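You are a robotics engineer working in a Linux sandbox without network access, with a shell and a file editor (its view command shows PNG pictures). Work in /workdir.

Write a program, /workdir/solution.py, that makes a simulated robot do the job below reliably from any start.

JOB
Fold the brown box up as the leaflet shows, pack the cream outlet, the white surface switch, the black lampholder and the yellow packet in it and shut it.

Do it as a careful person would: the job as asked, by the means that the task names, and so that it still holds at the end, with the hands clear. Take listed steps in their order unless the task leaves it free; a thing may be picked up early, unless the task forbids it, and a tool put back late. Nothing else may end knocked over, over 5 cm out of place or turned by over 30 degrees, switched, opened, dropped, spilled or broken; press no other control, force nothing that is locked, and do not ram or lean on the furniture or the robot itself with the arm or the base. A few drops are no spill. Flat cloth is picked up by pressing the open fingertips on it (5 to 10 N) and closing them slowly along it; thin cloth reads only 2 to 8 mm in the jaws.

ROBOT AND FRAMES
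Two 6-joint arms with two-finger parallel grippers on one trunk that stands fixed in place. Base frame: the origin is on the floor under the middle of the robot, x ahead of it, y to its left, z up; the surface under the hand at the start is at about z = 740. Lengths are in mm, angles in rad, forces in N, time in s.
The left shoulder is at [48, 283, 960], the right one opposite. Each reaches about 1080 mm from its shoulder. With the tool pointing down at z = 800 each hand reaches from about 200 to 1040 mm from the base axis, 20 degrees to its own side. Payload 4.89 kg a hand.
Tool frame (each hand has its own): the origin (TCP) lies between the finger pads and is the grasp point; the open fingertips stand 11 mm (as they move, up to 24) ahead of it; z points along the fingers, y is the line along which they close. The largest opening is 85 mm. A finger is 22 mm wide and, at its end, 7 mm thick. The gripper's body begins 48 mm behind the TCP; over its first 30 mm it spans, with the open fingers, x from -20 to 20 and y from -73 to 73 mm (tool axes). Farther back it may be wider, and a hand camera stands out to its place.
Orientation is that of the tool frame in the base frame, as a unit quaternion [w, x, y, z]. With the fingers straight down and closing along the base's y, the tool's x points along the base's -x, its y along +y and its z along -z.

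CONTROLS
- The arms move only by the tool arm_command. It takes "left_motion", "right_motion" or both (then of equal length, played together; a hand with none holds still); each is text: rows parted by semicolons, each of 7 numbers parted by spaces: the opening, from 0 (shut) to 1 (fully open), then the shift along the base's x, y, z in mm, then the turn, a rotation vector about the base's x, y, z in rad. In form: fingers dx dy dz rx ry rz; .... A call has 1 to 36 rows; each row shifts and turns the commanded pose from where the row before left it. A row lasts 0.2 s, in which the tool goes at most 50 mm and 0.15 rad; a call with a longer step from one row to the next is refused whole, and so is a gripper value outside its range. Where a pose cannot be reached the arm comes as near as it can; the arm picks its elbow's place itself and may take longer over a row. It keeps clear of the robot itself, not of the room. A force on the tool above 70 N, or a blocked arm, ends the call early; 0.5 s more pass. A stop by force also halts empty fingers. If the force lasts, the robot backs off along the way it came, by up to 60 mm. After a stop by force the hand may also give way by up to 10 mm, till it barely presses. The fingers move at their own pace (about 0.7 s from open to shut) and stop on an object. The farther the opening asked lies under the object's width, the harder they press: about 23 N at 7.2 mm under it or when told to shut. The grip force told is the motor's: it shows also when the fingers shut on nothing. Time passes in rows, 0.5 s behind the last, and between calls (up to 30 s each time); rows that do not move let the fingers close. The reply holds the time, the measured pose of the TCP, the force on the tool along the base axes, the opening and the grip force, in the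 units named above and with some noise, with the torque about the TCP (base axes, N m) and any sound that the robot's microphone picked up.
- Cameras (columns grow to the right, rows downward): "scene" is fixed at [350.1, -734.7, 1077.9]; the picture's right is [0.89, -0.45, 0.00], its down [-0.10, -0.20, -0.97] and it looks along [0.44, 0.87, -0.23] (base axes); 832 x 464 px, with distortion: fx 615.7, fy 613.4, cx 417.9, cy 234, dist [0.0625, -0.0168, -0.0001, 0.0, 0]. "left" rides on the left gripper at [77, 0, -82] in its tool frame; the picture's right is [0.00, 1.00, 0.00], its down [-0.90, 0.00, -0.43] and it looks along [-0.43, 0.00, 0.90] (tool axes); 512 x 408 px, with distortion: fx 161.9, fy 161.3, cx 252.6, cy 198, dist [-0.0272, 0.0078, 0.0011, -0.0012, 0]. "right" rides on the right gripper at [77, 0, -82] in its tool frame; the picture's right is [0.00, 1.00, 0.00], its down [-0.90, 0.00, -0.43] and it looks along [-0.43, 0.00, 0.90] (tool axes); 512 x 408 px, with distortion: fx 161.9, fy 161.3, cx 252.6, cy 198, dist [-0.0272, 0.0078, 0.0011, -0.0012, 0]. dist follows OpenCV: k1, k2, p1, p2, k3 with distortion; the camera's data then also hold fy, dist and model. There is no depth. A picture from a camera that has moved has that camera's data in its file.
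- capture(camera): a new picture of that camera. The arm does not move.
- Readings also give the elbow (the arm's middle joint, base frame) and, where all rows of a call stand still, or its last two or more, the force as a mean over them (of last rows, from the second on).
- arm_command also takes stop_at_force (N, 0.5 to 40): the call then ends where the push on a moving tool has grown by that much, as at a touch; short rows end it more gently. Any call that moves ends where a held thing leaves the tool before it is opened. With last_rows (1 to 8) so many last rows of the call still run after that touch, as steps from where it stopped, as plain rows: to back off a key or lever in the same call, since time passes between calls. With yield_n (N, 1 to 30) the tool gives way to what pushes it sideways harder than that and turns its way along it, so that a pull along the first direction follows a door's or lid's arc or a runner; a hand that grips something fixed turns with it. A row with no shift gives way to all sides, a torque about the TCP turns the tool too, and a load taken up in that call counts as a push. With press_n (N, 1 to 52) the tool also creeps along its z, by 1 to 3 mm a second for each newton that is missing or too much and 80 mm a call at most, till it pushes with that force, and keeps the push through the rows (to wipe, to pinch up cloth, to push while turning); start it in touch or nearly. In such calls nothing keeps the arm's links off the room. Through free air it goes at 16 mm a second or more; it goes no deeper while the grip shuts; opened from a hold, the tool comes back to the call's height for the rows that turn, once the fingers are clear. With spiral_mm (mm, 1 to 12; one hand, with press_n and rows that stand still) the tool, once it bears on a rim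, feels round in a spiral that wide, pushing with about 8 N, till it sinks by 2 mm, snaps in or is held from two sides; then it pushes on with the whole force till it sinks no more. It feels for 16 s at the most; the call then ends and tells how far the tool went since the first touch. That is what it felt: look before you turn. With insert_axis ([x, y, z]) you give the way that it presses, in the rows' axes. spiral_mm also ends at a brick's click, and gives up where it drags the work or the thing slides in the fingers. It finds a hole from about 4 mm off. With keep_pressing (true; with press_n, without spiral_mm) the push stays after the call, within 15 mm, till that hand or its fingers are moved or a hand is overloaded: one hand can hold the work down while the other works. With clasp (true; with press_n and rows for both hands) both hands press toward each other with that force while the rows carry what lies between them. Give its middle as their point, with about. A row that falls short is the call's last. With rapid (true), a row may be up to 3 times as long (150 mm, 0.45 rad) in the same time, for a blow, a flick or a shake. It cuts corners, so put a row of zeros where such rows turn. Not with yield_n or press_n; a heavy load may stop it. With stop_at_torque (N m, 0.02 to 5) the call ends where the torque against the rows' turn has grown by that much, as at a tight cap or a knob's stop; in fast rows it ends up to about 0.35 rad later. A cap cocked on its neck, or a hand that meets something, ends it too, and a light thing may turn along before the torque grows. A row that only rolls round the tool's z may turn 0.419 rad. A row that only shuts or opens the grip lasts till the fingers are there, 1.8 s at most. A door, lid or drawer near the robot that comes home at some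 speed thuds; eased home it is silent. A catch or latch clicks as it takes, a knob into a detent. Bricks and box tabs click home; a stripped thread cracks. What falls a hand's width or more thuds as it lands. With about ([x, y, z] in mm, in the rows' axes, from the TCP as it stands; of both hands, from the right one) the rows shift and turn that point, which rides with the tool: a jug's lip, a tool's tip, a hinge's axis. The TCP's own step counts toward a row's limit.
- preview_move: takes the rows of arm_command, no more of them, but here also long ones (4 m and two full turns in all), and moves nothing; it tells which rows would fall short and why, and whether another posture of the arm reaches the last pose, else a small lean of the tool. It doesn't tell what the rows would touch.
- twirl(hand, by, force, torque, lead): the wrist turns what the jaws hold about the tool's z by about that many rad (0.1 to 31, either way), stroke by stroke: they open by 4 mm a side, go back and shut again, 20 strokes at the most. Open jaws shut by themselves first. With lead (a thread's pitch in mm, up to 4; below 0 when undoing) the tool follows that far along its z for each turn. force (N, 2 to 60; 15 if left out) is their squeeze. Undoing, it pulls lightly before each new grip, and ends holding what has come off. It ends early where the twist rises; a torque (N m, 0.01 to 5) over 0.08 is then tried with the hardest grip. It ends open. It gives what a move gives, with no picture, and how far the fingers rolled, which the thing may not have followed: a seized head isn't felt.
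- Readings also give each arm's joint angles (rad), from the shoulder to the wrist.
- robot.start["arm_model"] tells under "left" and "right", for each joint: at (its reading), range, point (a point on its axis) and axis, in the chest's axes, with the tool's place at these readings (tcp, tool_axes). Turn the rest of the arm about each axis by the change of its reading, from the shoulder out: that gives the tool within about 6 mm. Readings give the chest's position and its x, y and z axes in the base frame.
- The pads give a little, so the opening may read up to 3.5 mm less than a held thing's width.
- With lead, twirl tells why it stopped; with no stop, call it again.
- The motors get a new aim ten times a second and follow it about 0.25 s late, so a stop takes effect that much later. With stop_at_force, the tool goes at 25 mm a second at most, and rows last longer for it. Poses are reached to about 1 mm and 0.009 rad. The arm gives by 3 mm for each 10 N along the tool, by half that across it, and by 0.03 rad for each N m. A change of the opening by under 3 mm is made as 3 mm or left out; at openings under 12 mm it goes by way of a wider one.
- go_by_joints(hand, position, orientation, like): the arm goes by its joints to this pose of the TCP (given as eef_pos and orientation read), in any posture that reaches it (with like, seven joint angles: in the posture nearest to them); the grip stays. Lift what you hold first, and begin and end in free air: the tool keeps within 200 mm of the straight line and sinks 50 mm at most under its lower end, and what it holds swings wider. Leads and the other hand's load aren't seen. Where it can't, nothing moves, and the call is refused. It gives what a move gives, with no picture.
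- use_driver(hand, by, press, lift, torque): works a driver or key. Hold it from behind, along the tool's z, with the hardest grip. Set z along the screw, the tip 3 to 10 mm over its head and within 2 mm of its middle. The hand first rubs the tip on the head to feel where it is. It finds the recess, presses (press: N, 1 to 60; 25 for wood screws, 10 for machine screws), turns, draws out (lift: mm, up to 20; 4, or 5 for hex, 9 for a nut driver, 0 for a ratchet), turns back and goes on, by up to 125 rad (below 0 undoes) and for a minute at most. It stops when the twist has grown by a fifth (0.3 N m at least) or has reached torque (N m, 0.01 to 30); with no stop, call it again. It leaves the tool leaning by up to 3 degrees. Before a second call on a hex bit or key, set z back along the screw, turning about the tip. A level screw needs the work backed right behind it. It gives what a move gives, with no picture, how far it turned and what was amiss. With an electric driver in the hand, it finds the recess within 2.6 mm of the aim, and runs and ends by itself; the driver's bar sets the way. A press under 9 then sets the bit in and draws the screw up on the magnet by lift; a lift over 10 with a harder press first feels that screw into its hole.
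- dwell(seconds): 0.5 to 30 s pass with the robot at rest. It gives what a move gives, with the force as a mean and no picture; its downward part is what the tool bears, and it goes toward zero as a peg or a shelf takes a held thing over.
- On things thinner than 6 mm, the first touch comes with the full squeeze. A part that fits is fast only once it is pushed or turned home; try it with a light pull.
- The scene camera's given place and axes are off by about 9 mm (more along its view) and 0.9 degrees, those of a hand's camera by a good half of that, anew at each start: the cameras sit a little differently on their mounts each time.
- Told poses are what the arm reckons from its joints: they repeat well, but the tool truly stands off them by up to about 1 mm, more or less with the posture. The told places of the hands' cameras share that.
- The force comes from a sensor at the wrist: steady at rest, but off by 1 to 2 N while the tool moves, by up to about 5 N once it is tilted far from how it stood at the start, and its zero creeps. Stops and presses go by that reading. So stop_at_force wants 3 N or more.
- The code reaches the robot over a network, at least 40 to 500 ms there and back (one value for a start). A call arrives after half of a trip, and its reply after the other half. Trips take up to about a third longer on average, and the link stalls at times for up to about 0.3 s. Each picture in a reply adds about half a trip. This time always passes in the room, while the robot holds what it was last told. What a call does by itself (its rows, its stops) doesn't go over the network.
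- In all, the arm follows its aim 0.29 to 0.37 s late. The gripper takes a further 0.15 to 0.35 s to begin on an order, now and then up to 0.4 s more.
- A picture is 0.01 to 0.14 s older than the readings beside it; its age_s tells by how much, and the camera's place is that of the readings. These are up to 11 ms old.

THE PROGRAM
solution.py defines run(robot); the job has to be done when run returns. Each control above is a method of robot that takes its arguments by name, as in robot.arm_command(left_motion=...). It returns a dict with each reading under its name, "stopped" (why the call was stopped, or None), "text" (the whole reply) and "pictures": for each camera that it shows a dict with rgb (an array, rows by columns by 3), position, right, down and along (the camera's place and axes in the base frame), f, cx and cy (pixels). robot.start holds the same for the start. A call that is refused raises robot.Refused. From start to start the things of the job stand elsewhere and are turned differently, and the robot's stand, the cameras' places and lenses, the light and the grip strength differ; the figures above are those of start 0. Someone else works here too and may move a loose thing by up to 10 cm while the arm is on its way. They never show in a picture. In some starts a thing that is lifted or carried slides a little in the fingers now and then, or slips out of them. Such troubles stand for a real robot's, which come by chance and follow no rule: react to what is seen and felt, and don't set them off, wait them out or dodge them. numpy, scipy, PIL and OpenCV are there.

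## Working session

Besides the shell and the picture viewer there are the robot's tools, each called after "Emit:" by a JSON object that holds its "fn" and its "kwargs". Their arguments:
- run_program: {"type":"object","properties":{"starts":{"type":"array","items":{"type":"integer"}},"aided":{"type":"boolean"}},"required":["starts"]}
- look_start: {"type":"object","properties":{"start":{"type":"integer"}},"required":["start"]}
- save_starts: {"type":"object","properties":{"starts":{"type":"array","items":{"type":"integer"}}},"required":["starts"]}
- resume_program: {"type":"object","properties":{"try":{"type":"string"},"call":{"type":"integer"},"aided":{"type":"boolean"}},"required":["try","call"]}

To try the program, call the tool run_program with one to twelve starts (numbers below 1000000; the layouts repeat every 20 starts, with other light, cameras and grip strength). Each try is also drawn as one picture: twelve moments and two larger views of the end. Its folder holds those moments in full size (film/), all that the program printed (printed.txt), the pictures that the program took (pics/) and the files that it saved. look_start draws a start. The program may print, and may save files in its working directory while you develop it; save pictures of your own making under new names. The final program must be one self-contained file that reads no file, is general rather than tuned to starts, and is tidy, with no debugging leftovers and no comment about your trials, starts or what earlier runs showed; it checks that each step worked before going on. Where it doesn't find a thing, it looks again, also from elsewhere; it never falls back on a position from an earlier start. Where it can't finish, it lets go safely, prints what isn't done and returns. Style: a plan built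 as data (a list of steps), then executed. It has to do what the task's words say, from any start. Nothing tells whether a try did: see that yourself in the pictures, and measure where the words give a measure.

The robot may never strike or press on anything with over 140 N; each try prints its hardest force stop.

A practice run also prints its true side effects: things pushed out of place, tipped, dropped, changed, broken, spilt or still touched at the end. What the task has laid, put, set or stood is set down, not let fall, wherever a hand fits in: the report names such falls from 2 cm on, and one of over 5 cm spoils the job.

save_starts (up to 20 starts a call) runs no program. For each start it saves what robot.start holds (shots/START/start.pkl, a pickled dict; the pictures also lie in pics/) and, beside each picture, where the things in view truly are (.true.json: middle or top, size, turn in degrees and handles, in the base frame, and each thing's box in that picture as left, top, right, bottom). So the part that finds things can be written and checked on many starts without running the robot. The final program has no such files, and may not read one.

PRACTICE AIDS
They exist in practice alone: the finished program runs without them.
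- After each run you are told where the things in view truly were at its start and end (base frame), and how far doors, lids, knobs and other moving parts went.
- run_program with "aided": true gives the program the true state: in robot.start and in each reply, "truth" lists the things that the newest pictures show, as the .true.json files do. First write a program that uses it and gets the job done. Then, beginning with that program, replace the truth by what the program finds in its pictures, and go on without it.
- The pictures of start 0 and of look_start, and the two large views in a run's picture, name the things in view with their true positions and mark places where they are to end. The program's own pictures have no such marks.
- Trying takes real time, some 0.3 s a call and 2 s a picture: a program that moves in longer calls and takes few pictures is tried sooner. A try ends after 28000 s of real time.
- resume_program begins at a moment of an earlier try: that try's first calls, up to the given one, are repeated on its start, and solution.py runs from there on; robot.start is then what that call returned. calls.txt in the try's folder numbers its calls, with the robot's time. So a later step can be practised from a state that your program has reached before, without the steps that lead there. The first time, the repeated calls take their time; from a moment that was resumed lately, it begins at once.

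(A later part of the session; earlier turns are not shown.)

```bash
cd /workdir; ls; ls src dev; cat src/a_model.py
```

```text
dev
my
pics
runs
shots
solution.py
src
start0
dev:
e1.py
e2.py
e3.py
e4.py
e5.py
e6.py
e7.py
fit0.py
lib0.py
t1.py
t2.py
viz.py

src:
a_model.py
b_vision.py
"""Fold the brown mailer box, pack four things in it and shut it.

One hand pins the card to the table while the other folds. The card springs back, so each crease
is bent past its mark and held. The hand cameras measure the box before and after every step.

Lengths are in mm, angles in degrees. The box frame lies on the table under the middle of the
box's bottom, with x toward the lid and y to the left.
"""
from collections import namedtuple

import cv2
import numpy as np
from scipy.ndimage import distance_transform_edt, map_coordinates
from scipy.optimize import least_squares
from scipy.spatial.transform import Rotation

TABLE = 740.0
CARD = 2.7
HANDS = ("left", "right")
SIDE = {"left": 1, "right": -1}
OTHER = {"left": "right", "right": "left"}


class Failed(Exception):
    """A step did not have its effect."""


def sin(angle):
    return np.sin(np.radians(angle))


def cos(angle):
    return np.cos(np.radians(angle))


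def wrap(angle, period=360):
    return (angle + period / 2) % period - period / 2


def turn(vector):
    return Rotation.from_rotvec(np.radians(vector)).as_matrix()


def lay(points, place):
    """Takes xy points from a frame at place = (x, y, heading) to the base frame; both broadcast."""
    points, place = np.asarray(points, float), np.asarray(place, float)
    c, s = cos(place[..., 2]), sin(place[..., 2])
    return np.stack([place[..., 0] + c * points[..., 0] - s * points[..., 1],
                     place[..., 1] + s * points[..., 0] + c * points[..., 1]], -1)


def grid(*axes):
    return np.stack(np.meshgrid(*axes, indexing="ij"), -1).reshape(-1, len(axes)).astype(float)


def at_height(xy, z):
    return np.concatenate([xy, np.broadcast_to(np.asarray(z, float), xy.shape[:-1])[..., None]], -1)


# ---------------------------------------------------------------------------------------- the box

Panel = namedtuple("Panel", "parent hinge out outline")


def both_halves(half):
    return half + [(x, -y) for x, y in reversed(half)]


def make_panels():
    """The flat blank: each panel's parent, the middle of its hinge, the way it extends, its outline."""
    panels = {
        "bottom": (None, (0, 0), (1, 0), both_halves([(-81.7, 91.4), (81.5, 91.4)])),
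        "front wall": ("bottom", (-81.7, 0), (-1, 0), both_halves([(-131, 92), (-81.7, 92)])),
        "wall top": ("front wall", (-131, 0), (-1, 0), both_halves([(-137.5, 88.6), (-131, 89.5)])),
        "inner wall": ("wall top", (-137.5, 0), (-1, 0), both_halves(
            [(-184.2, 33), (-187.1, 35), (-187.1, 66), (-184.2, 68), (-184.3, 85.8), (-137.5, 88.6)])),
        "back wall": ("bottom", (81.5, 0), (1, 0), both_halves([(81.5, 92), (130.7, 92)])),
        "lid": ("back wall", (130.7, 0), (1, 0), both_halves([(130.7, 87.5), (283.6, 87.5)])),
        "flap": ("lid", (283.6, 0), (1, 0), both_halves([(283.6, 82.4), (324.8, 70.6)])),
    }
    for hand, s in SIDE.items():
        for name, parent, hinge, out, outline in [
            ("side", "bottom", (0, 91.4), (0, 1), [(-79, 91.4), (-79, 140.2), (79, 140.2), (79, 91.4)]),
            ("front ear", hand + " side", (-78.3, 116), (-1, 0),
             [(-78.3, 94), (-137.8, 94), (-138.1, 128.5), (-117.6, 138.7), (-78.3, 138.3)]),
            ("back ear", hand + " side", (78.3, 116), (1, 0),
             [(78.3, 94), (78.3, 138.2), (114.8, 138.7), (134.9, 128.6), (135, 94)]),
            ("wing", "lid", (210, 87.5), (0, 1), [(137, 87.5), (140.7, 98.4), (151, 109.9), (168.5, 120.9),
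                                                 (182.8, 128), (261.7, 128), (277.6, 87.5)]),
        ]:
            panels[f"{hand} {name}"] = (parent, (hinge[0], s * hinge[1]), (out[0], s * out[1]),
                                        [(x, s * y) for x, y in outline][::s])
    return {name: Panel(p[0], *(np.array(v, float) for v in p[1:])) for name, p in panels.items()}


def edge_samples(outline):
    """Points along a clockwise outline, with their outward normals."""
    points, normals = [], []
    for a, b in zip(outline, np.roll(outline, -1, 0)):
        length = np.linalg.norm(b - a)
        for d in np.arange(4, length - 3.9, 4):
            points.append(a + (b - a) * d / length)
            normals.append(np.array([a[1] - b[1], b[0] - a[0]]) / length)
    return np.array(points), np.array(normals)


PANELS = make_panels()
EDGES = {name: edge_samples(panel.outline) for name, panel in PANELS.items()}
PLACE = ("x", "y", "heading")


def panel_frames(box):
    """For a box (a dict of its place and its hinge angles): each panel's rotation and shift."""
    frames = {None: (turn([0, 0, box["heading"]]), np.array([box["x"], box["y"], TABLE]))}
    for name, panel in PANELS.items():
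        rotation, shift = frames[panel.parent]
        fold = turn(np.array([panel.out[1], -panel.out[0], 0]) * box.get(name, 0))
        pivot = np.array([*panel.hinge, CARD / 2])
        frames[name] = (rotation @ fold, shift + rotation @ (pivot - fold @ pivot))
    return frames


def on_panel(frame, xy, z=CARD / 2):
    return at_height(xy, z) @ frame[0].T + frame[1]


def box_points(box):
    """Points on the card and points on the table round it, in the box frame."""
    frames = panel_frames({**box, "x": 0, "y": 0, "heading": 0})
    card = np.vstack([on_panel(frames[name], (points - 3 * normals)[::4])
                      for name, (points, normals) in EDGES.items()])
    ring = grid(np.arange(-220, 360, 16), np.arange(-176, 177, 16))
    hulls = [cv2.convexHull(on_panel(frames[name], panel.outline)[:, :2].astype(np.float32))
             for name, panel in PANELS.items()]
    gap = np.array([-max(cv2.pointPolygonTest(hull, tuple(p), True) for hull in hulls) for p in ring])
    return card, at_height(ring[(gap > 8) & (gap < 28)], TABLE)
```

```bash
cd /workdir; cat src/b_vision.py; cat dev/lib0.py
```

```text
# ----------------------------------------------------------------------------------------- seeing

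class View:
    """A hand camera's picture. Colours are taken relative to the green table top, which cancels
    the light and the camera's cast. mount is that camera's correction: shift, turn and zoom."""

    def __init__(self, hand, picture, mount):
        self.hand, self.picture, self.mount = hand, picture, mount
        self.eye = np.array(picture["position"], float)
        self.axes = np.array([picture["right"], picture["down"], picture["along"]], float).T
        self.size = picture["rgb"].shape[:2]
        rgb = cv2.GaussianBlur(picture["rgb"].astype(np.float32), (0, 0), 0.7) + 4
        rgb /= self.table_colour(rgb)
        self.light = np.log(rgb[..., 1])
        self.red = np.log(rgb[..., 0]) - self.light
        self.blue = np.log(rgb[..., 2]) - self.light
        self.warm = rgb[..., 0] - 0.5 * (rgb[..., 1] + rgb[..., 2])
        self.table = (self.red < 0.05) & (abs(self.blue + 0.02) < 0.09) & (self.light > -1.0)
        self.card = (self.red > 0.19) & (self.red < 0.5) & (self.blue < -0.09) & (self.blue > -0.42)

    @staticmethod
    def table_colour(rgb):
        log = np.log(rgb[::2, ::2].reshape(-1, 3))
        log = log[log[:, 1] > np.log(55)]
        green = log[:, 1] - 0.75 * log[:, 0] - 0.25 * log[:, 2]
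        return np.exp(np.median(log[green > np.percentile(green, 97) - 0.05], 0))

    def camera(self, mount):
        mount = self.mount if mount is None else mount
        focus = np.array([self.picture["f"], self.picture["fy"]]) * (1 + mount[6] / 100)
        return self.eye + self.axes @ mount[:3], self.axes @ turn(mount[3:6]), focus

    def project(self, points, mount=None):
        eye, axes, focus = self.camera(mount)
        local = (points - eye) @ axes
        x, y = (np.clip(local[..., i] / np.maximum(local[..., 2], 5), -8, 8) for i in (0, 1))
        k1, k2, p1, p2, k3 = self.picture["dist"]
        r2 = np.minimum(x * x + y * y, 4.5)
        k = 1 + r2 * (k1 + r2 * (k2 + r2 * k3))
        bent = np.stack([x * k + 2 * p1 * x * y + p2 * (r2 + 2 * x * x),
                         y * k + 2 * p2 * x * y + p1 * (r2 + 2 * y * y)], -1)
        return bent * focus + (self.picture["cx"], self.picture["cy"])

    def back_project(self, pixels, z):
        eye, axes, focus = self.camera(None)
        matrix = np.array([[focus[0], 0, self.picture["cx"]], [0, focus[1], self.picture["cy"]], [0, 0, 1]])
        rays = cv2.undistortPoints(np.array(pixels, float).reshape(-1, 1, 2), matrix,
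                                   np.array(self.picture["dist"], float))[:, 0]
        rays = at_height(rays, 1) @ axes.T
        return eye[:2] + rays[:, :2] * (z - eye[2]) / np.minimum(rays[:, 2:], -0.05)

    @staticmethod
    def read(image, pixels, order=0):
        return map_coordinates(image.astype(np.float32), [pixels[..., 1], pixels[..., 0]], order=order)

    def silhouette(self, box):
        mask = np.zeros(self.size, np.uint8)
        frames = panel_frames(box)
        for name, panel in PANELS.items():
            corners = panel.outline
            ends = np.roll(corners, -1, 0)
            outline = np.linspace(corners, ends, 8, endpoint=False, axis=1).reshape(-1, 2)
            for z in (0, CARD / 2, CARD):
                pixels = self.project(on_panel(frames[name], outline, z))
                cv2.fillPoly(mask, [np.round(pixels * 8).astype(np.int32)], 1, shift=3)
        return mask

    def find_edges(self, box, reach):
        """Where the box's outline shows against the table, within reach pixels of where it is due."""
        frames, mask = panel_frames(box), self.silhouette(box)
        steps = np.arange(-reach - 4, reach + 4.1, 0.5)
        found = []
        for name, (points, normals) in EDGES.items():
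            low, high, ahead, along = (self.project(on_panel(frames[name], xy, z)) for xy, z in [
                (points, 0), (points, CARD), (points + normals, 0), (points + normals[:, ::-1] * (1, -1), 0)])
            across = (along - low)[:, ::-1] * (1, -1)
            scale = np.linalg.norm(across, axis=1) + 1e-9
            across /= scale[:, None]
            facing = np.sum((ahead - low) * across, 1)
            across *= np.sign(facing)[:, None]
            upper = np.sum((high - low) * across, 1) > 0
            due = np.where(upper[:, None], high, low)
            line = due[:, None] + across[:, None] * steps[:, None]
            good = (abs(facing) > 0.12 * scale) & (scale > 0.2)
            good &= (self.read(mask, due + 2.5 * across) + self.read(mask, due + 5 * across)) == 0
            good &= np.all((line[:, [0, -1]] > 1) & (line[:, [0, -1]] < np.array(self.size[::-1]) - 2), (1, 2))
            warm, card, table = (self.read(self.warm, line, 1), self.read(self.card, line),
                                 self.read(self.table, line))
            for i in np.flatnonzero(good):
                fall = (warm[i, 5:-11] - warm[i, 11:-5]) * card[i, 3:-13] * table[i, 15:-1]
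                k = 8 + np.argmax(fall / (1 + 0.03 * abs(steps[8:-8])))
                if fall[k - 8] > 0.07:
                    slope = np.maximum(warm[i, k - 5:k + 4] - warm[i, k - 3:k + 6], 0) ** 2
                    edge = due[i] + across[i] * (slope @ steps[k - 4:k + 5] / slope.sum())
                    found.append((name, [*points[i], CARD * upper[i], *edge, *across[i]]))
        return {name: np.array([row for n, row in found if n == name]) for name in {n for n, _ in found}}


def fit_box(views, box, spread, reaches=(9, 4, 2), calibrate=False):
    """Fits the entries of box named in spread (each with its expected error) to the outlines in the
    views, and with calibrate the cameras' mounts too. Returns the box, each entry's remaining error
    and the number of outline points that agree."""
    names = list(spread)
    mounts = {view.hand: view.mount for view in views} if calibrate else {}
    start = np.concatenate([[box.get(name, 0) for name in names], [0], *mounts.values()])
    prior = np.concatenate([list(spread.values()), [0.3], *[[8, 8, 12, 1, 1, 1, 0.5]] * len(mounts)])

    def unpack(x):
        return {**box, **dict(zip(names, x))}, dict(zip(mounts, x[len(names) + 1:].reshape(-1, 7)))

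    def misfit(x):
        trial, trial_mounts = unpack(x)
        frames = panel_frames(trial)
        errors = [(x - start) / prior * 0.4]
        for view, seen, rows in edges:
            points = np.vstack([on_panel(frames[name], r[:, :2], r[:, 2]) for name, r in seen.items()])
            pixels = view.project(points, trial_mounts.get(view.hand))
            errors.append(np.sum((rows[:, 3:5] - pixels) * rows[:, 5:], 1) - x[len(names)])
        return np.concatenate(errors)

    x = start
    for reach in reaches:
        edges = [(view, view.find_edges(unpack(x)[0], reach)) for view in views]
        edges = [(view, seen, np.vstack(list(seen.values()))) for view, seen in edges if seen]
        result = least_squares(misfit, x, loss="soft_l1" if reach > 4 else "cauchy", f_scale=0.8,
                               x_scale=prior, max_nfev=15)
        x = result.x
        for hand, mount in unpack(x)[1].items():
            mounts[hand][:] = mount
    error = np.sqrt(np.diag(np.linalg.inv(result.jac.T @ result.jac + np.diag(1e-3 / prior ** 2))))
    return unpack(x)[0], dict(zip(names, error)), int(np.sum(abs(result.fun[len(x):]) < 1))


def search_box(views, box, shift, swing):
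    """Moves the box, by up to shift and swing, to where its shape best matches the colours.
    Returns the match (2 is perfect) and the box."""
    card, ring = box_points(box)
    best = np.array([box[name] for name in PLACE], float)
    for step, blur in ((20, 4), (7, 2), (3, 1)):
        shifts, swings = (np.arange(-np.ceil(r / s), np.ceil(r / s) + 1) * s
                          for r, s in ((shift, step), (swing, step / 2.5)))
        places = best + grid(shifts, shifts, swings)
        score = np.zeros(len(places))
        for view in views:
            image = cv2.GaussianBlur(view.card.astype(np.float32) - view.table, (0, 0), blur)
            for points, sign in ((card[::step // 7 + 1], 1), (ring[::step // 7 + 1], -1)):
                pixels = view.project(at_height(lay(points[:, :2], places[:, None]), points[:, 2]))
                score += sign * view.read(image, pixels).mean(1)
        best, shift, swing = places[np.argmax(score)], step, step / 2.5
    return score.max() / len(views), {**box, **dict(zip(PLACE, best))}


def shown(views, box, other):
    """Of the area that other would cover and box would not: the share that shows card, not table."""
    card = table = 0
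    for view in views:
        area = view.silhouette(other) > cv2.dilate(view.silhouette(box), np.ones((5, 5), np.uint8))
        card, table = card + view.card[area].sum(), table + view.table[area].sum()
    return (card + 5) / (card + table + 10)
import numpy as np, time, json, pickle
from scipy.spatial.transform import Rotation as Rot, Slerp
np.set_printoptions(precision=1, suppress=True, linewidth=200)
def quat2R(q): return Rot.from_quat([q[1],q[2],q[3],q[0]]).as_matrix()
def rot(axis,deg):
    a=np.array(axis,float); return Rot.from_rotvec(a/np.linalg.norm(a)*np.radians(deg)).as_matrix()
rx=lambda d:rot([1,0,0],d); ry=lambda d:rot([0,1,0],d); rz=lambda d:rot([0,0,1],d)
sin=lambda a:np.sin(np.radians(a)); cos=lambda a:np.cos(np.radians(a))
DOWN=np.diag([-1.,1.,-1.]); Z=np.array([0,0,1.])
H=('left','right'); SG={'left':1,'right':-1}; OTHER={'left':'right','right':'left'}
OUT={'left':rz(-90)@DOWN,'right':rz(90)@DOWN}
def tipz(w): return float(np.interp(w,[0,13,26,42,51,68,85],[24,24.3,23.8,22.2,20.7,16.8,10.9]))
SH={'front wall':'F','wall top':'T','inner wall':'I','left side':'Ls','right side':'Rs','left front ear':'Lf','right front ear':'Rf','left back ear':'Lb','right back ear':'Rb','back wall':'B','lid':'lid','left lid wing':'Lw','right lid wing':'Rw','lid flap':'flap'}
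class Bot:
    def __init__(s,robot):
        s.r=robot; s.last=robot.start; s.T={}
        s.w={h:(0 if s.last[h+'_grip_width']<1 else min(85,s.last[h+'_grip_width'])) for h in H}
        s.c={}; s.sync(); s.o=np.array([719,238.8,740.]); s.B=rz(-8.36); s.note(s.last)
    def note(s,r):
        s.fresh={t['name']:t for t in r.get('truth',[])}; s.T.update(s.fresh)
    def sync(s,hs=H):
        for h in hs: s.c[h]=(s.p(h),s.R(h))
    def p(s,h): return np.array(s.last[h+'_eef_pos'],float)
    def R(s,h): return quat2R(s.last[h+'_orientation'])
    def f(s,h): return s.B.T@np.array(s.last[h+'_ft_force'],float)
    def tip(s,h): return s.B.T@(s.p(h)+s.R(h)[:,2]*tipz(s.w[h])-s.o)
    def pose(s,tip,R,w=0):
        Rw=s.B@R; return (s.o+s.B@np.array(tip,float)-Rw[:,2]*tipz(w),Rw,w)
    def here(s,h,d=(0,0,0),w=None): return (s.c[h][0]+s.B@np.array(d,float),s.c[h][1],s.w[h] if w is None else w)
    def go(s,h,way,**kw): return s.move(**{h:way},**kw)
    def move(s,left=None,right=None,step=45,turn=0.14,hold=0,**kw):
        P={h:(w if isinstance(w,list) else [w]) for h,w in zip(H,(left,right)) if w is not None}
        m=max(len(w) for w in P.values()); rows={h:[] for h in P}
        for i in range(m):
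            D={}; n=1
            for h,w in P.items():
                p,R,g=w[min(i,len(w)-1)]; p0,R0=s.c[h]
                D[h]=(p-p0,Rot.from_matrix(R@R0.T).as_rotvec(),g); s.c[h]=(p,R); s.w[h]=g
                n=int(max(n,np.ceil(np.linalg.norm(D[h][0])/step),np.ceil(np.linalg.norm(D[h][1])/turn)))
            for h,(d,rv,g) in D.items(): rows[h]+=[' '.join('%.5f'%v for v in [g/85,*(d/n),*(rv/n)])]*n
        for h in P: rows[h]+=['%.5f 0 0 0 0 0 0'%(s.w[h]/85)]*hold
        N=len(rows[h])
        for k in range(0,N,36):
            s.last=s.r.arm_command(**{h+'_motion':';'.join(rows[h][k:k+36]) for h in P},**kw); s.note(s.last)
            for l in s.last['text'].split('\n'):
                if not l.startswith(('stops so','time_s','left_','right_','chest','left joints','right joints','stopped')): print('  >',l[:200])
            if s.last['stopped']:
                if 'as was asked' not in s.last['stopped'] and 'left the tool' not in s.last['stopped']: print('STOP',s.last['stopped'][:200])
                s.sync(P); break
        if 'press_n' in kw: s.sync(P)
        for h in P:
            if np.linalg.norm(s.f(h))<2 and np.linalg.norm(s.p(h)-s.c[h][0])>1.3: s.sync([h])
        return s.last
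    def dwell(s,t=0.5):
        s.last=s.r.dwell(seconds=t); s.note(s.last)
        for l in s.last['text'].split('\n'):
            if 'sound' in l: print('  >',l[:200])
    def cap(s,c,name=None):
        r=s.r.capture(camera=c); s.note(r)
        if name: pickle.dump(r,open(name+'.pkl','wb'))
        return r
    def ang(s): return ' '.join('%s=%.0f'%(v,s.fresh['brown box '+n]['now']) for n,v in SH.items() if v in getattr(s,'show',SH.values()) and abs(s.fresh.get('brown box '+n,{}).get('now',0))>1.5)
    def box(s): t=s.T['brown box']; return '%s y%.0f t%s'%(np.round(s.B.T@(np.array(t['centre'])-s.o)),t['yaw']+90-np.degrees(np.arctan2(s.B[1,0],s.B[0,0])),t['tilt'])
    def say(s,h,tag=''): print(tag,'%.0fs'%s.last['time_s'],h[0],np.round(s.tip(h)),s.f(h),'w%.0f'%s.last[h+'_grip_width'],s.ang(),s.box())
PIV={'front wall':(-81.7,0),'back wall':(81.5,0),'left side':(0,91.4),'right side':(0,-91.4)}
def locate(b,say=False):
    T=b.fresh if 'brown box' in b.fresh else b.T
    t=T['brown box']; A=[np.radians(t['yaw']+90)]; C=[t['centre'][:2]]
    for n,s in (('front wall',1),('back wall',-1)):
        if 'brown box '+n in T: a=T['brown box '+n]['axis']; A.append(np.arctan2(-s*a[0],s*a[1]))
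    a=np.angle(np.mean(np.exp(1j*np.array([x for x in A if abs(np.angle(np.exp(1j*(x-A[0]))))<0.03])))); B=rz(np.degrees(a))
    for n,p in PIV.items():
        if 'brown box '+n in T: C.append(np.array(T['brown box '+n]['pivot'][:2])-B[:2,:2]@p)
    b.o=np.array([*np.mean(C,0),740.]); b.B=B
    if say: print('box',b.o[:2],'%.1f'%np.degrees(a))
def hold(b,h,xy,R,n=35,w=60):
    b.go(h,b.pose([*xy,12],R,w))
    b.go(h,b.pose([*xy,-5],R,w),step=2,stop_at_force=5)
    b.go(h,b.here(h),hold=5,press_n=n,keep_pressing=True); locate(b)
def up(b,h,z=90):
    for i in range(3):
        b.sync([h]); b.go(h,b.here(h,[0,0,z-b.tip(h)[2]]))
        if abs(b.tip(h)[2]-z)<15: break
def slide(b,h,at,xy,heading):
    b.go(h,[b.pose([*at,90],DOWN,85),b.pose([*at,10],DOWN,85)])
    b.go(h,b.pose([*at,-5],DOWN,85),step=2,stop_at_force=5)
    b.go(h,b.here(h),hold=3,press_n=10); z=b.tip(h)[2]
    b.o=np.array([*xy,740]); b.B=rz(heading)
    b.go(h,b.pose([*at,z],DOWN,85),step=10,turn=0.03,press_n=10); up(b,h); locate(b,True)
def lift(b,h,hinge,out,L,R,half=11,upto=50):
    hinge=np.array([*hinge,0.]); out=np.array([*out,0.])
    b.go(h,b.pose(hinge+out*(L+half+9)+Z*8,R))
    b.go(h,b.pose(hinge+out*(L+half+9)-Z*5,R),step=2,stop_at_force=4); z=b.tip(h)[2]
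    b.go(h,b.pose(hinge+out*(L+half-8)+Z*z,R),step=1,stop_at_force=4)
    e=(b.tip(h)-hinge)@out
    P=lambda a,d,dz=0:b.pose(hinge+out*(e-d-L*(1-cos(a)))+Z*(z+dz+L*sin(a)),R)
    b.go(h,[P(a,d) for a,d in [(0,5.5),(0,5.5),(4,5.5),(8,5.5),(14,5.5),(19,5.5),(22,5.5),(22,-5),(1,-4),(1,0)]],step=5)
    b.go(h,[P(a,d,-5) for a,d in [(7,4),(14,4.5),(20,4),(30,3),(40,2),(upto,1)]],step=5)
    if 0: print('lift z%.1f e%.1f'%(z,e-L-half),b.f(h))
def arc(b,hinge,out,L,R,a0,a1,half=11,r=35):
    hinge=np.array([*hinge,0.]); out=np.array([*out,0.]); W=[]
    for a in np.linspace(a0,a1,int(abs(a1-a0)/10)+2):
        s,c=sin(a),cos(a)
        W.append(b.pose(hinge+out*((L if a<90 else r)*c+half+1.3*s)+Z*max(1,min(L*s-10,r*s+1)),R))
    return W
def swap(b,holder,xy,wxy,WR=None,HR=None,w=60,ww=0):
    W=OTHER[holder]; HR=OUT[holder] if HR is None else HR; WR=OUT[W] if WR is None else WR
    for h in H:
        if b.tip(h)[2]<80: up(b,h)
    locate(b)
    b.move(**{holder:b.pose([*xy,90],HR,w),W:b.pose([*wxy,90],WR,ww)})
    hold(b,holder,xy,HR,w=w)
def side(b,h,a=136):
    s=SG[h]; R=OUT[h]
    lift(b,h,[0,91.4*s],[0,s],48.9,R); b.cap(h)
    b.go(h,arc(b,[0,91.4*s],[0,s],48.9,R,50,a)); b.dwell(12); b.say(h,'side')
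    b.go(h,arc(b,[0,91.4*s],[0,s],48.9,R,a,60)); b.say(h); up(b,h)
def ear(b,h,e,w=18):
    s=SG[h]; P=lambda x,y,z=9,w=50:b.pose([e*x,s*y,z],DOWN,w)
    b.go(h,[P(122,155,90),P(122,155)])
    b.go(h,[P(122,118),P(114,100)],step=12); b.say(h)
    b.go(h,[P(100,88),P(85,84.5)],step=12); b.say(h)
    b.go(h,[P(56,84.5)],step=12); b.say(h)
    b.go(h,P(56,84.5,w=w),hold=4); b.dwell(2); b.say(h,'ear')
    b.go(h,P(56,84.5),hold=4); b.go(h,P(75,84.5,90),step=20); b.say(h)
def lift2(b,h,hinge,out,L,R,half=11,d=5,a1=26,a2=55,drop=10):
    hinge=np.array([*hinge,0.]); out=np.array([*out,0.])
    b.go(h,[b.pose(hinge+out*(L+half+10)+Z*30,R),b.pose(hinge+out*(L+half+10)+Z*8,R)])
    b.go(h,b.pose(hinge+out*(L+half+10)-Z*2,R),step=2,stop_at_force=4); z=b.tip(h)[2]
    b.go(h,b.pose(hinge+out*(L+half-8)+Z*z,R),step=1,stop_at_force=4)
    e=(b.tip(h)-hinge)@out
    P=lambda a,d,dz=0:b.pose(hinge+out*(e-d-L*(1-cos(a)))+Z*(z+dz+L*sin(a)),R)
    b.go(h,[P(0,d),P(0,d)]+[P(a,d) for a in np.linspace(0,a1,6)[1:]],step=5); b.say(h,'stage1')
    b.go(h,[P(a1,-4-L*(1-cos(a1))),P(1,-4),P(1,0)],step=10); b.say(h,'rest')
    a0=np.degrees(drop/L)
    b.go(h,[P(a0,d,-drop)]+[P(a,d,-drop) for a in np.linspace(a0,a2,8)],step=5); b.say(h,'stage2')
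def lift1(b,h,hinge,out,L,R,half=11,d=4,a2=65):
    hinge=np.array([*hinge,0.]); out=np.array([*out,0.])
    b.go(h,[b.pose(hinge+out*(L+half+10)+Z*30,R),b.pose(hinge+out*(L+half+10)+Z*8,R)])
    b.go(h,b.pose(hinge+out*(L+half+10)-Z*5,R),step=2,stop_at_force=4); z=b.tip(h)[2]
    b.go(h,b.pose(hinge+out*(L+half-8)+Z*z,R),step=1,stop_at_force=4)
    e=(b.tip(h)-hinge)@out
    P=lambda a,d:b.pose(hinge+out*(e-L+(L-d)*cos(a))+Z*(z+(L-d)*sin(a)),R)
    b.go(h,[P(0,d),P(0,d)]+[P(a,d) for a in np.linspace(0,30,6)[1:]],step=5); b.say(h,'stage1')
    b.go(h,[P(a,d) for a in np.linspace(30,a2,6)[1:]],step=8); b.say(h,'stage2')
    return e-L
def nudge(b,h):
    s=SG[h]
    b.go(h,[b.pose([0,s*125,90],OUT[h]),b.pose([0,s*125,35],OUT[h])]); b.go(h,b.pose([0,s*101,35],OUT[h]),step=8,hold=2); b.say(h,'nudge')
    b.go(h,b.pose([0,s*125,35],OUT[h]),step=8); b.say(h); up(b,h)
BASE={'left':np.array([60,420.]),'right':np.array([60,-420.])}
def lp(b,h,tip,R,w=0):
    t=b.o+b.B@np.array(tip,float); Rw=b.B@R; u=t[:2]-Rw[:2,2]*266-BASE[h]; d=np.linalg.norm(u); u/=d
    if d>880: Rw=rot([u[1],-u[0],0],np.degrees(np.arcsin((d-880)/266)))@Rw
    return (t-Rw[:,2]*tipz(w),Rw,w)
def hold2(b,h,xy,R=None,n=35,w=60):
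    if R is None:
        u=b.B.T@np.r_[(b.o+b.B@np.r_[xy,0])[:2]-BASE[h],0]; R=rz(np.degrees(np.arctan2(u[1],u[0])))@DOWN
    b.go(h,[lp(b,h,[*xy,90],R,w),lp(b,h,[*xy,12],R,w)])
    b.go(h,lp(b,h,[*xy,-5],R,w),step=2,stop_at_force=5)
    b.go(h,b.here(h),hold=5,press_n=n,keep_pressing=True,insert_axis=[0,0,-1]); locate(b)
def arc2(b,h,hinge,out,L,R,a0,a1,half=11,r=30):
    hinge=np.array([*hinge,0.]); out=np.array([*out,0.]); W=[]
    for a in np.linspace(a0,a1,int(abs(a1-a0)/10)+2):
        s,c=sin(a),cos(a)
        W.append(lp(b,h,hinge+out*((L if a<90 else r)*c+half+1.35*s)+Z*max(1,min(L*s-10,r*s+1.35*(1-c)) if a<90 else r*s+1.35*(1-c)),R))
    return W
def flapfold(b,h,hinge,out,L,R,peak,wait=10):
    lift(b,h,hinge,out,L,R); b.cap(h)
    b.go(h,arc2(b,h,hinge,out,L,R,50,peak)); b.dwell(wait)
    b.go(h,arc2(b,h,hinge,out,L,R,peak,55)); b.say(h); b.go(h,lp(b,h,[*b.tip(h)[:2],90],R))
QUIET=True
def raise_back(b):
    h='left'
    b.go('left',lp(b,'left',[260,87.5,100],ry(20)@DOWN,30))
    hold2(b,'right',(0,-45),OUT['right'],w=50)
    G=lambda a,w,back=0,y=87.5:b.pose(np.array([81.5,y,1.35])+ry(-a)@(np.array([130,0,16])+ry(20)@Z*back),ry(20-a)@DOWN,w)
    b.go(h,[G(0,44,50,92),G(0,44,0,92)]); b.go(h,G(0,0),hold=5)
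    b.go(h,[G(x,0) for x in np.linspace(0,90,19)[1:]],turn=0.06); b.dwell(10)
    b.go(h,[G(x,0) for x in np.linspace(90,56,7)[1:]],turn=0.06); b.go(h,G(56,44,0,92),hold=5); b.go(h,G(56,44,60,92)); b.go(h,b.pose([130,170,230],DOWN,44)); up(b,'right'); b.cap('scene'); b.say(h,'raised')
def close1(b,upto=155):
    h='left'; y=55; R=DOWN
    b.go(h,lp(b,h,[290,y+60,220],R)); HR=ry(-15)@DOWN
    b.go('right',b.pose([-80,-45,100],HR,50)); b.go('right',b.pose([-80,-45,62],HR,50))
    b.go('right',b.pose([-80,-45,45],HR,50),step=2,stop_at_force=5)
    b.go('right',b.here('right'),hold=5,press_n=20,keep_pressing=True,insert_axis=[0,0,-1])
    P=lambda a:lp(b,h,[81.5+202*cos(a)+12,y,202*sin(a)-20],R)
    b.go(h,lp(b,h,[290,y,100],R)); b.go(h,[P(a) for a in range(40,86,5)],step=10)
    b.go(h,[PL(b,a) for a in range(90,126,5)],step=10)
    for a in range(135,upto+1,10): b.go(h,[PL(b,a-5),PL(b,a)],step=6); b.cap('scene'); b.say(h)
def PL(b,a,r=130,y=55): return b.pose([81.5+r*cos(a)+11+1.35*sin(a),y,50.65+r*sin(a)-1.35*cos(a)],DOWN)
def close2(b):
    h='left'
    b.sync(); b.go('right',b.here('right',[-10,-10,25])); b.sync(); b.go('right',b.pose([-150,-150,120],DOWN))
    b.go(h,[PL(b,a) for a in (162,167,172,176)],step=5); b.dwell(1); b.say(h,'176')
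    b.go(h,PL(b,180)); b.go(h,b.here(h),hold=5,press_n=8); b.dwell(10); b.cap('scene'); b.say(h,'pressed')
    b.sync()
    for dz in (10,10,20,20):
        b.go(h,b.here(h,[0,0,dz]),step=2); b.dwell(1); b.cap('scene'); b.say(h)
    b.dwell(20); b.say(h)
```

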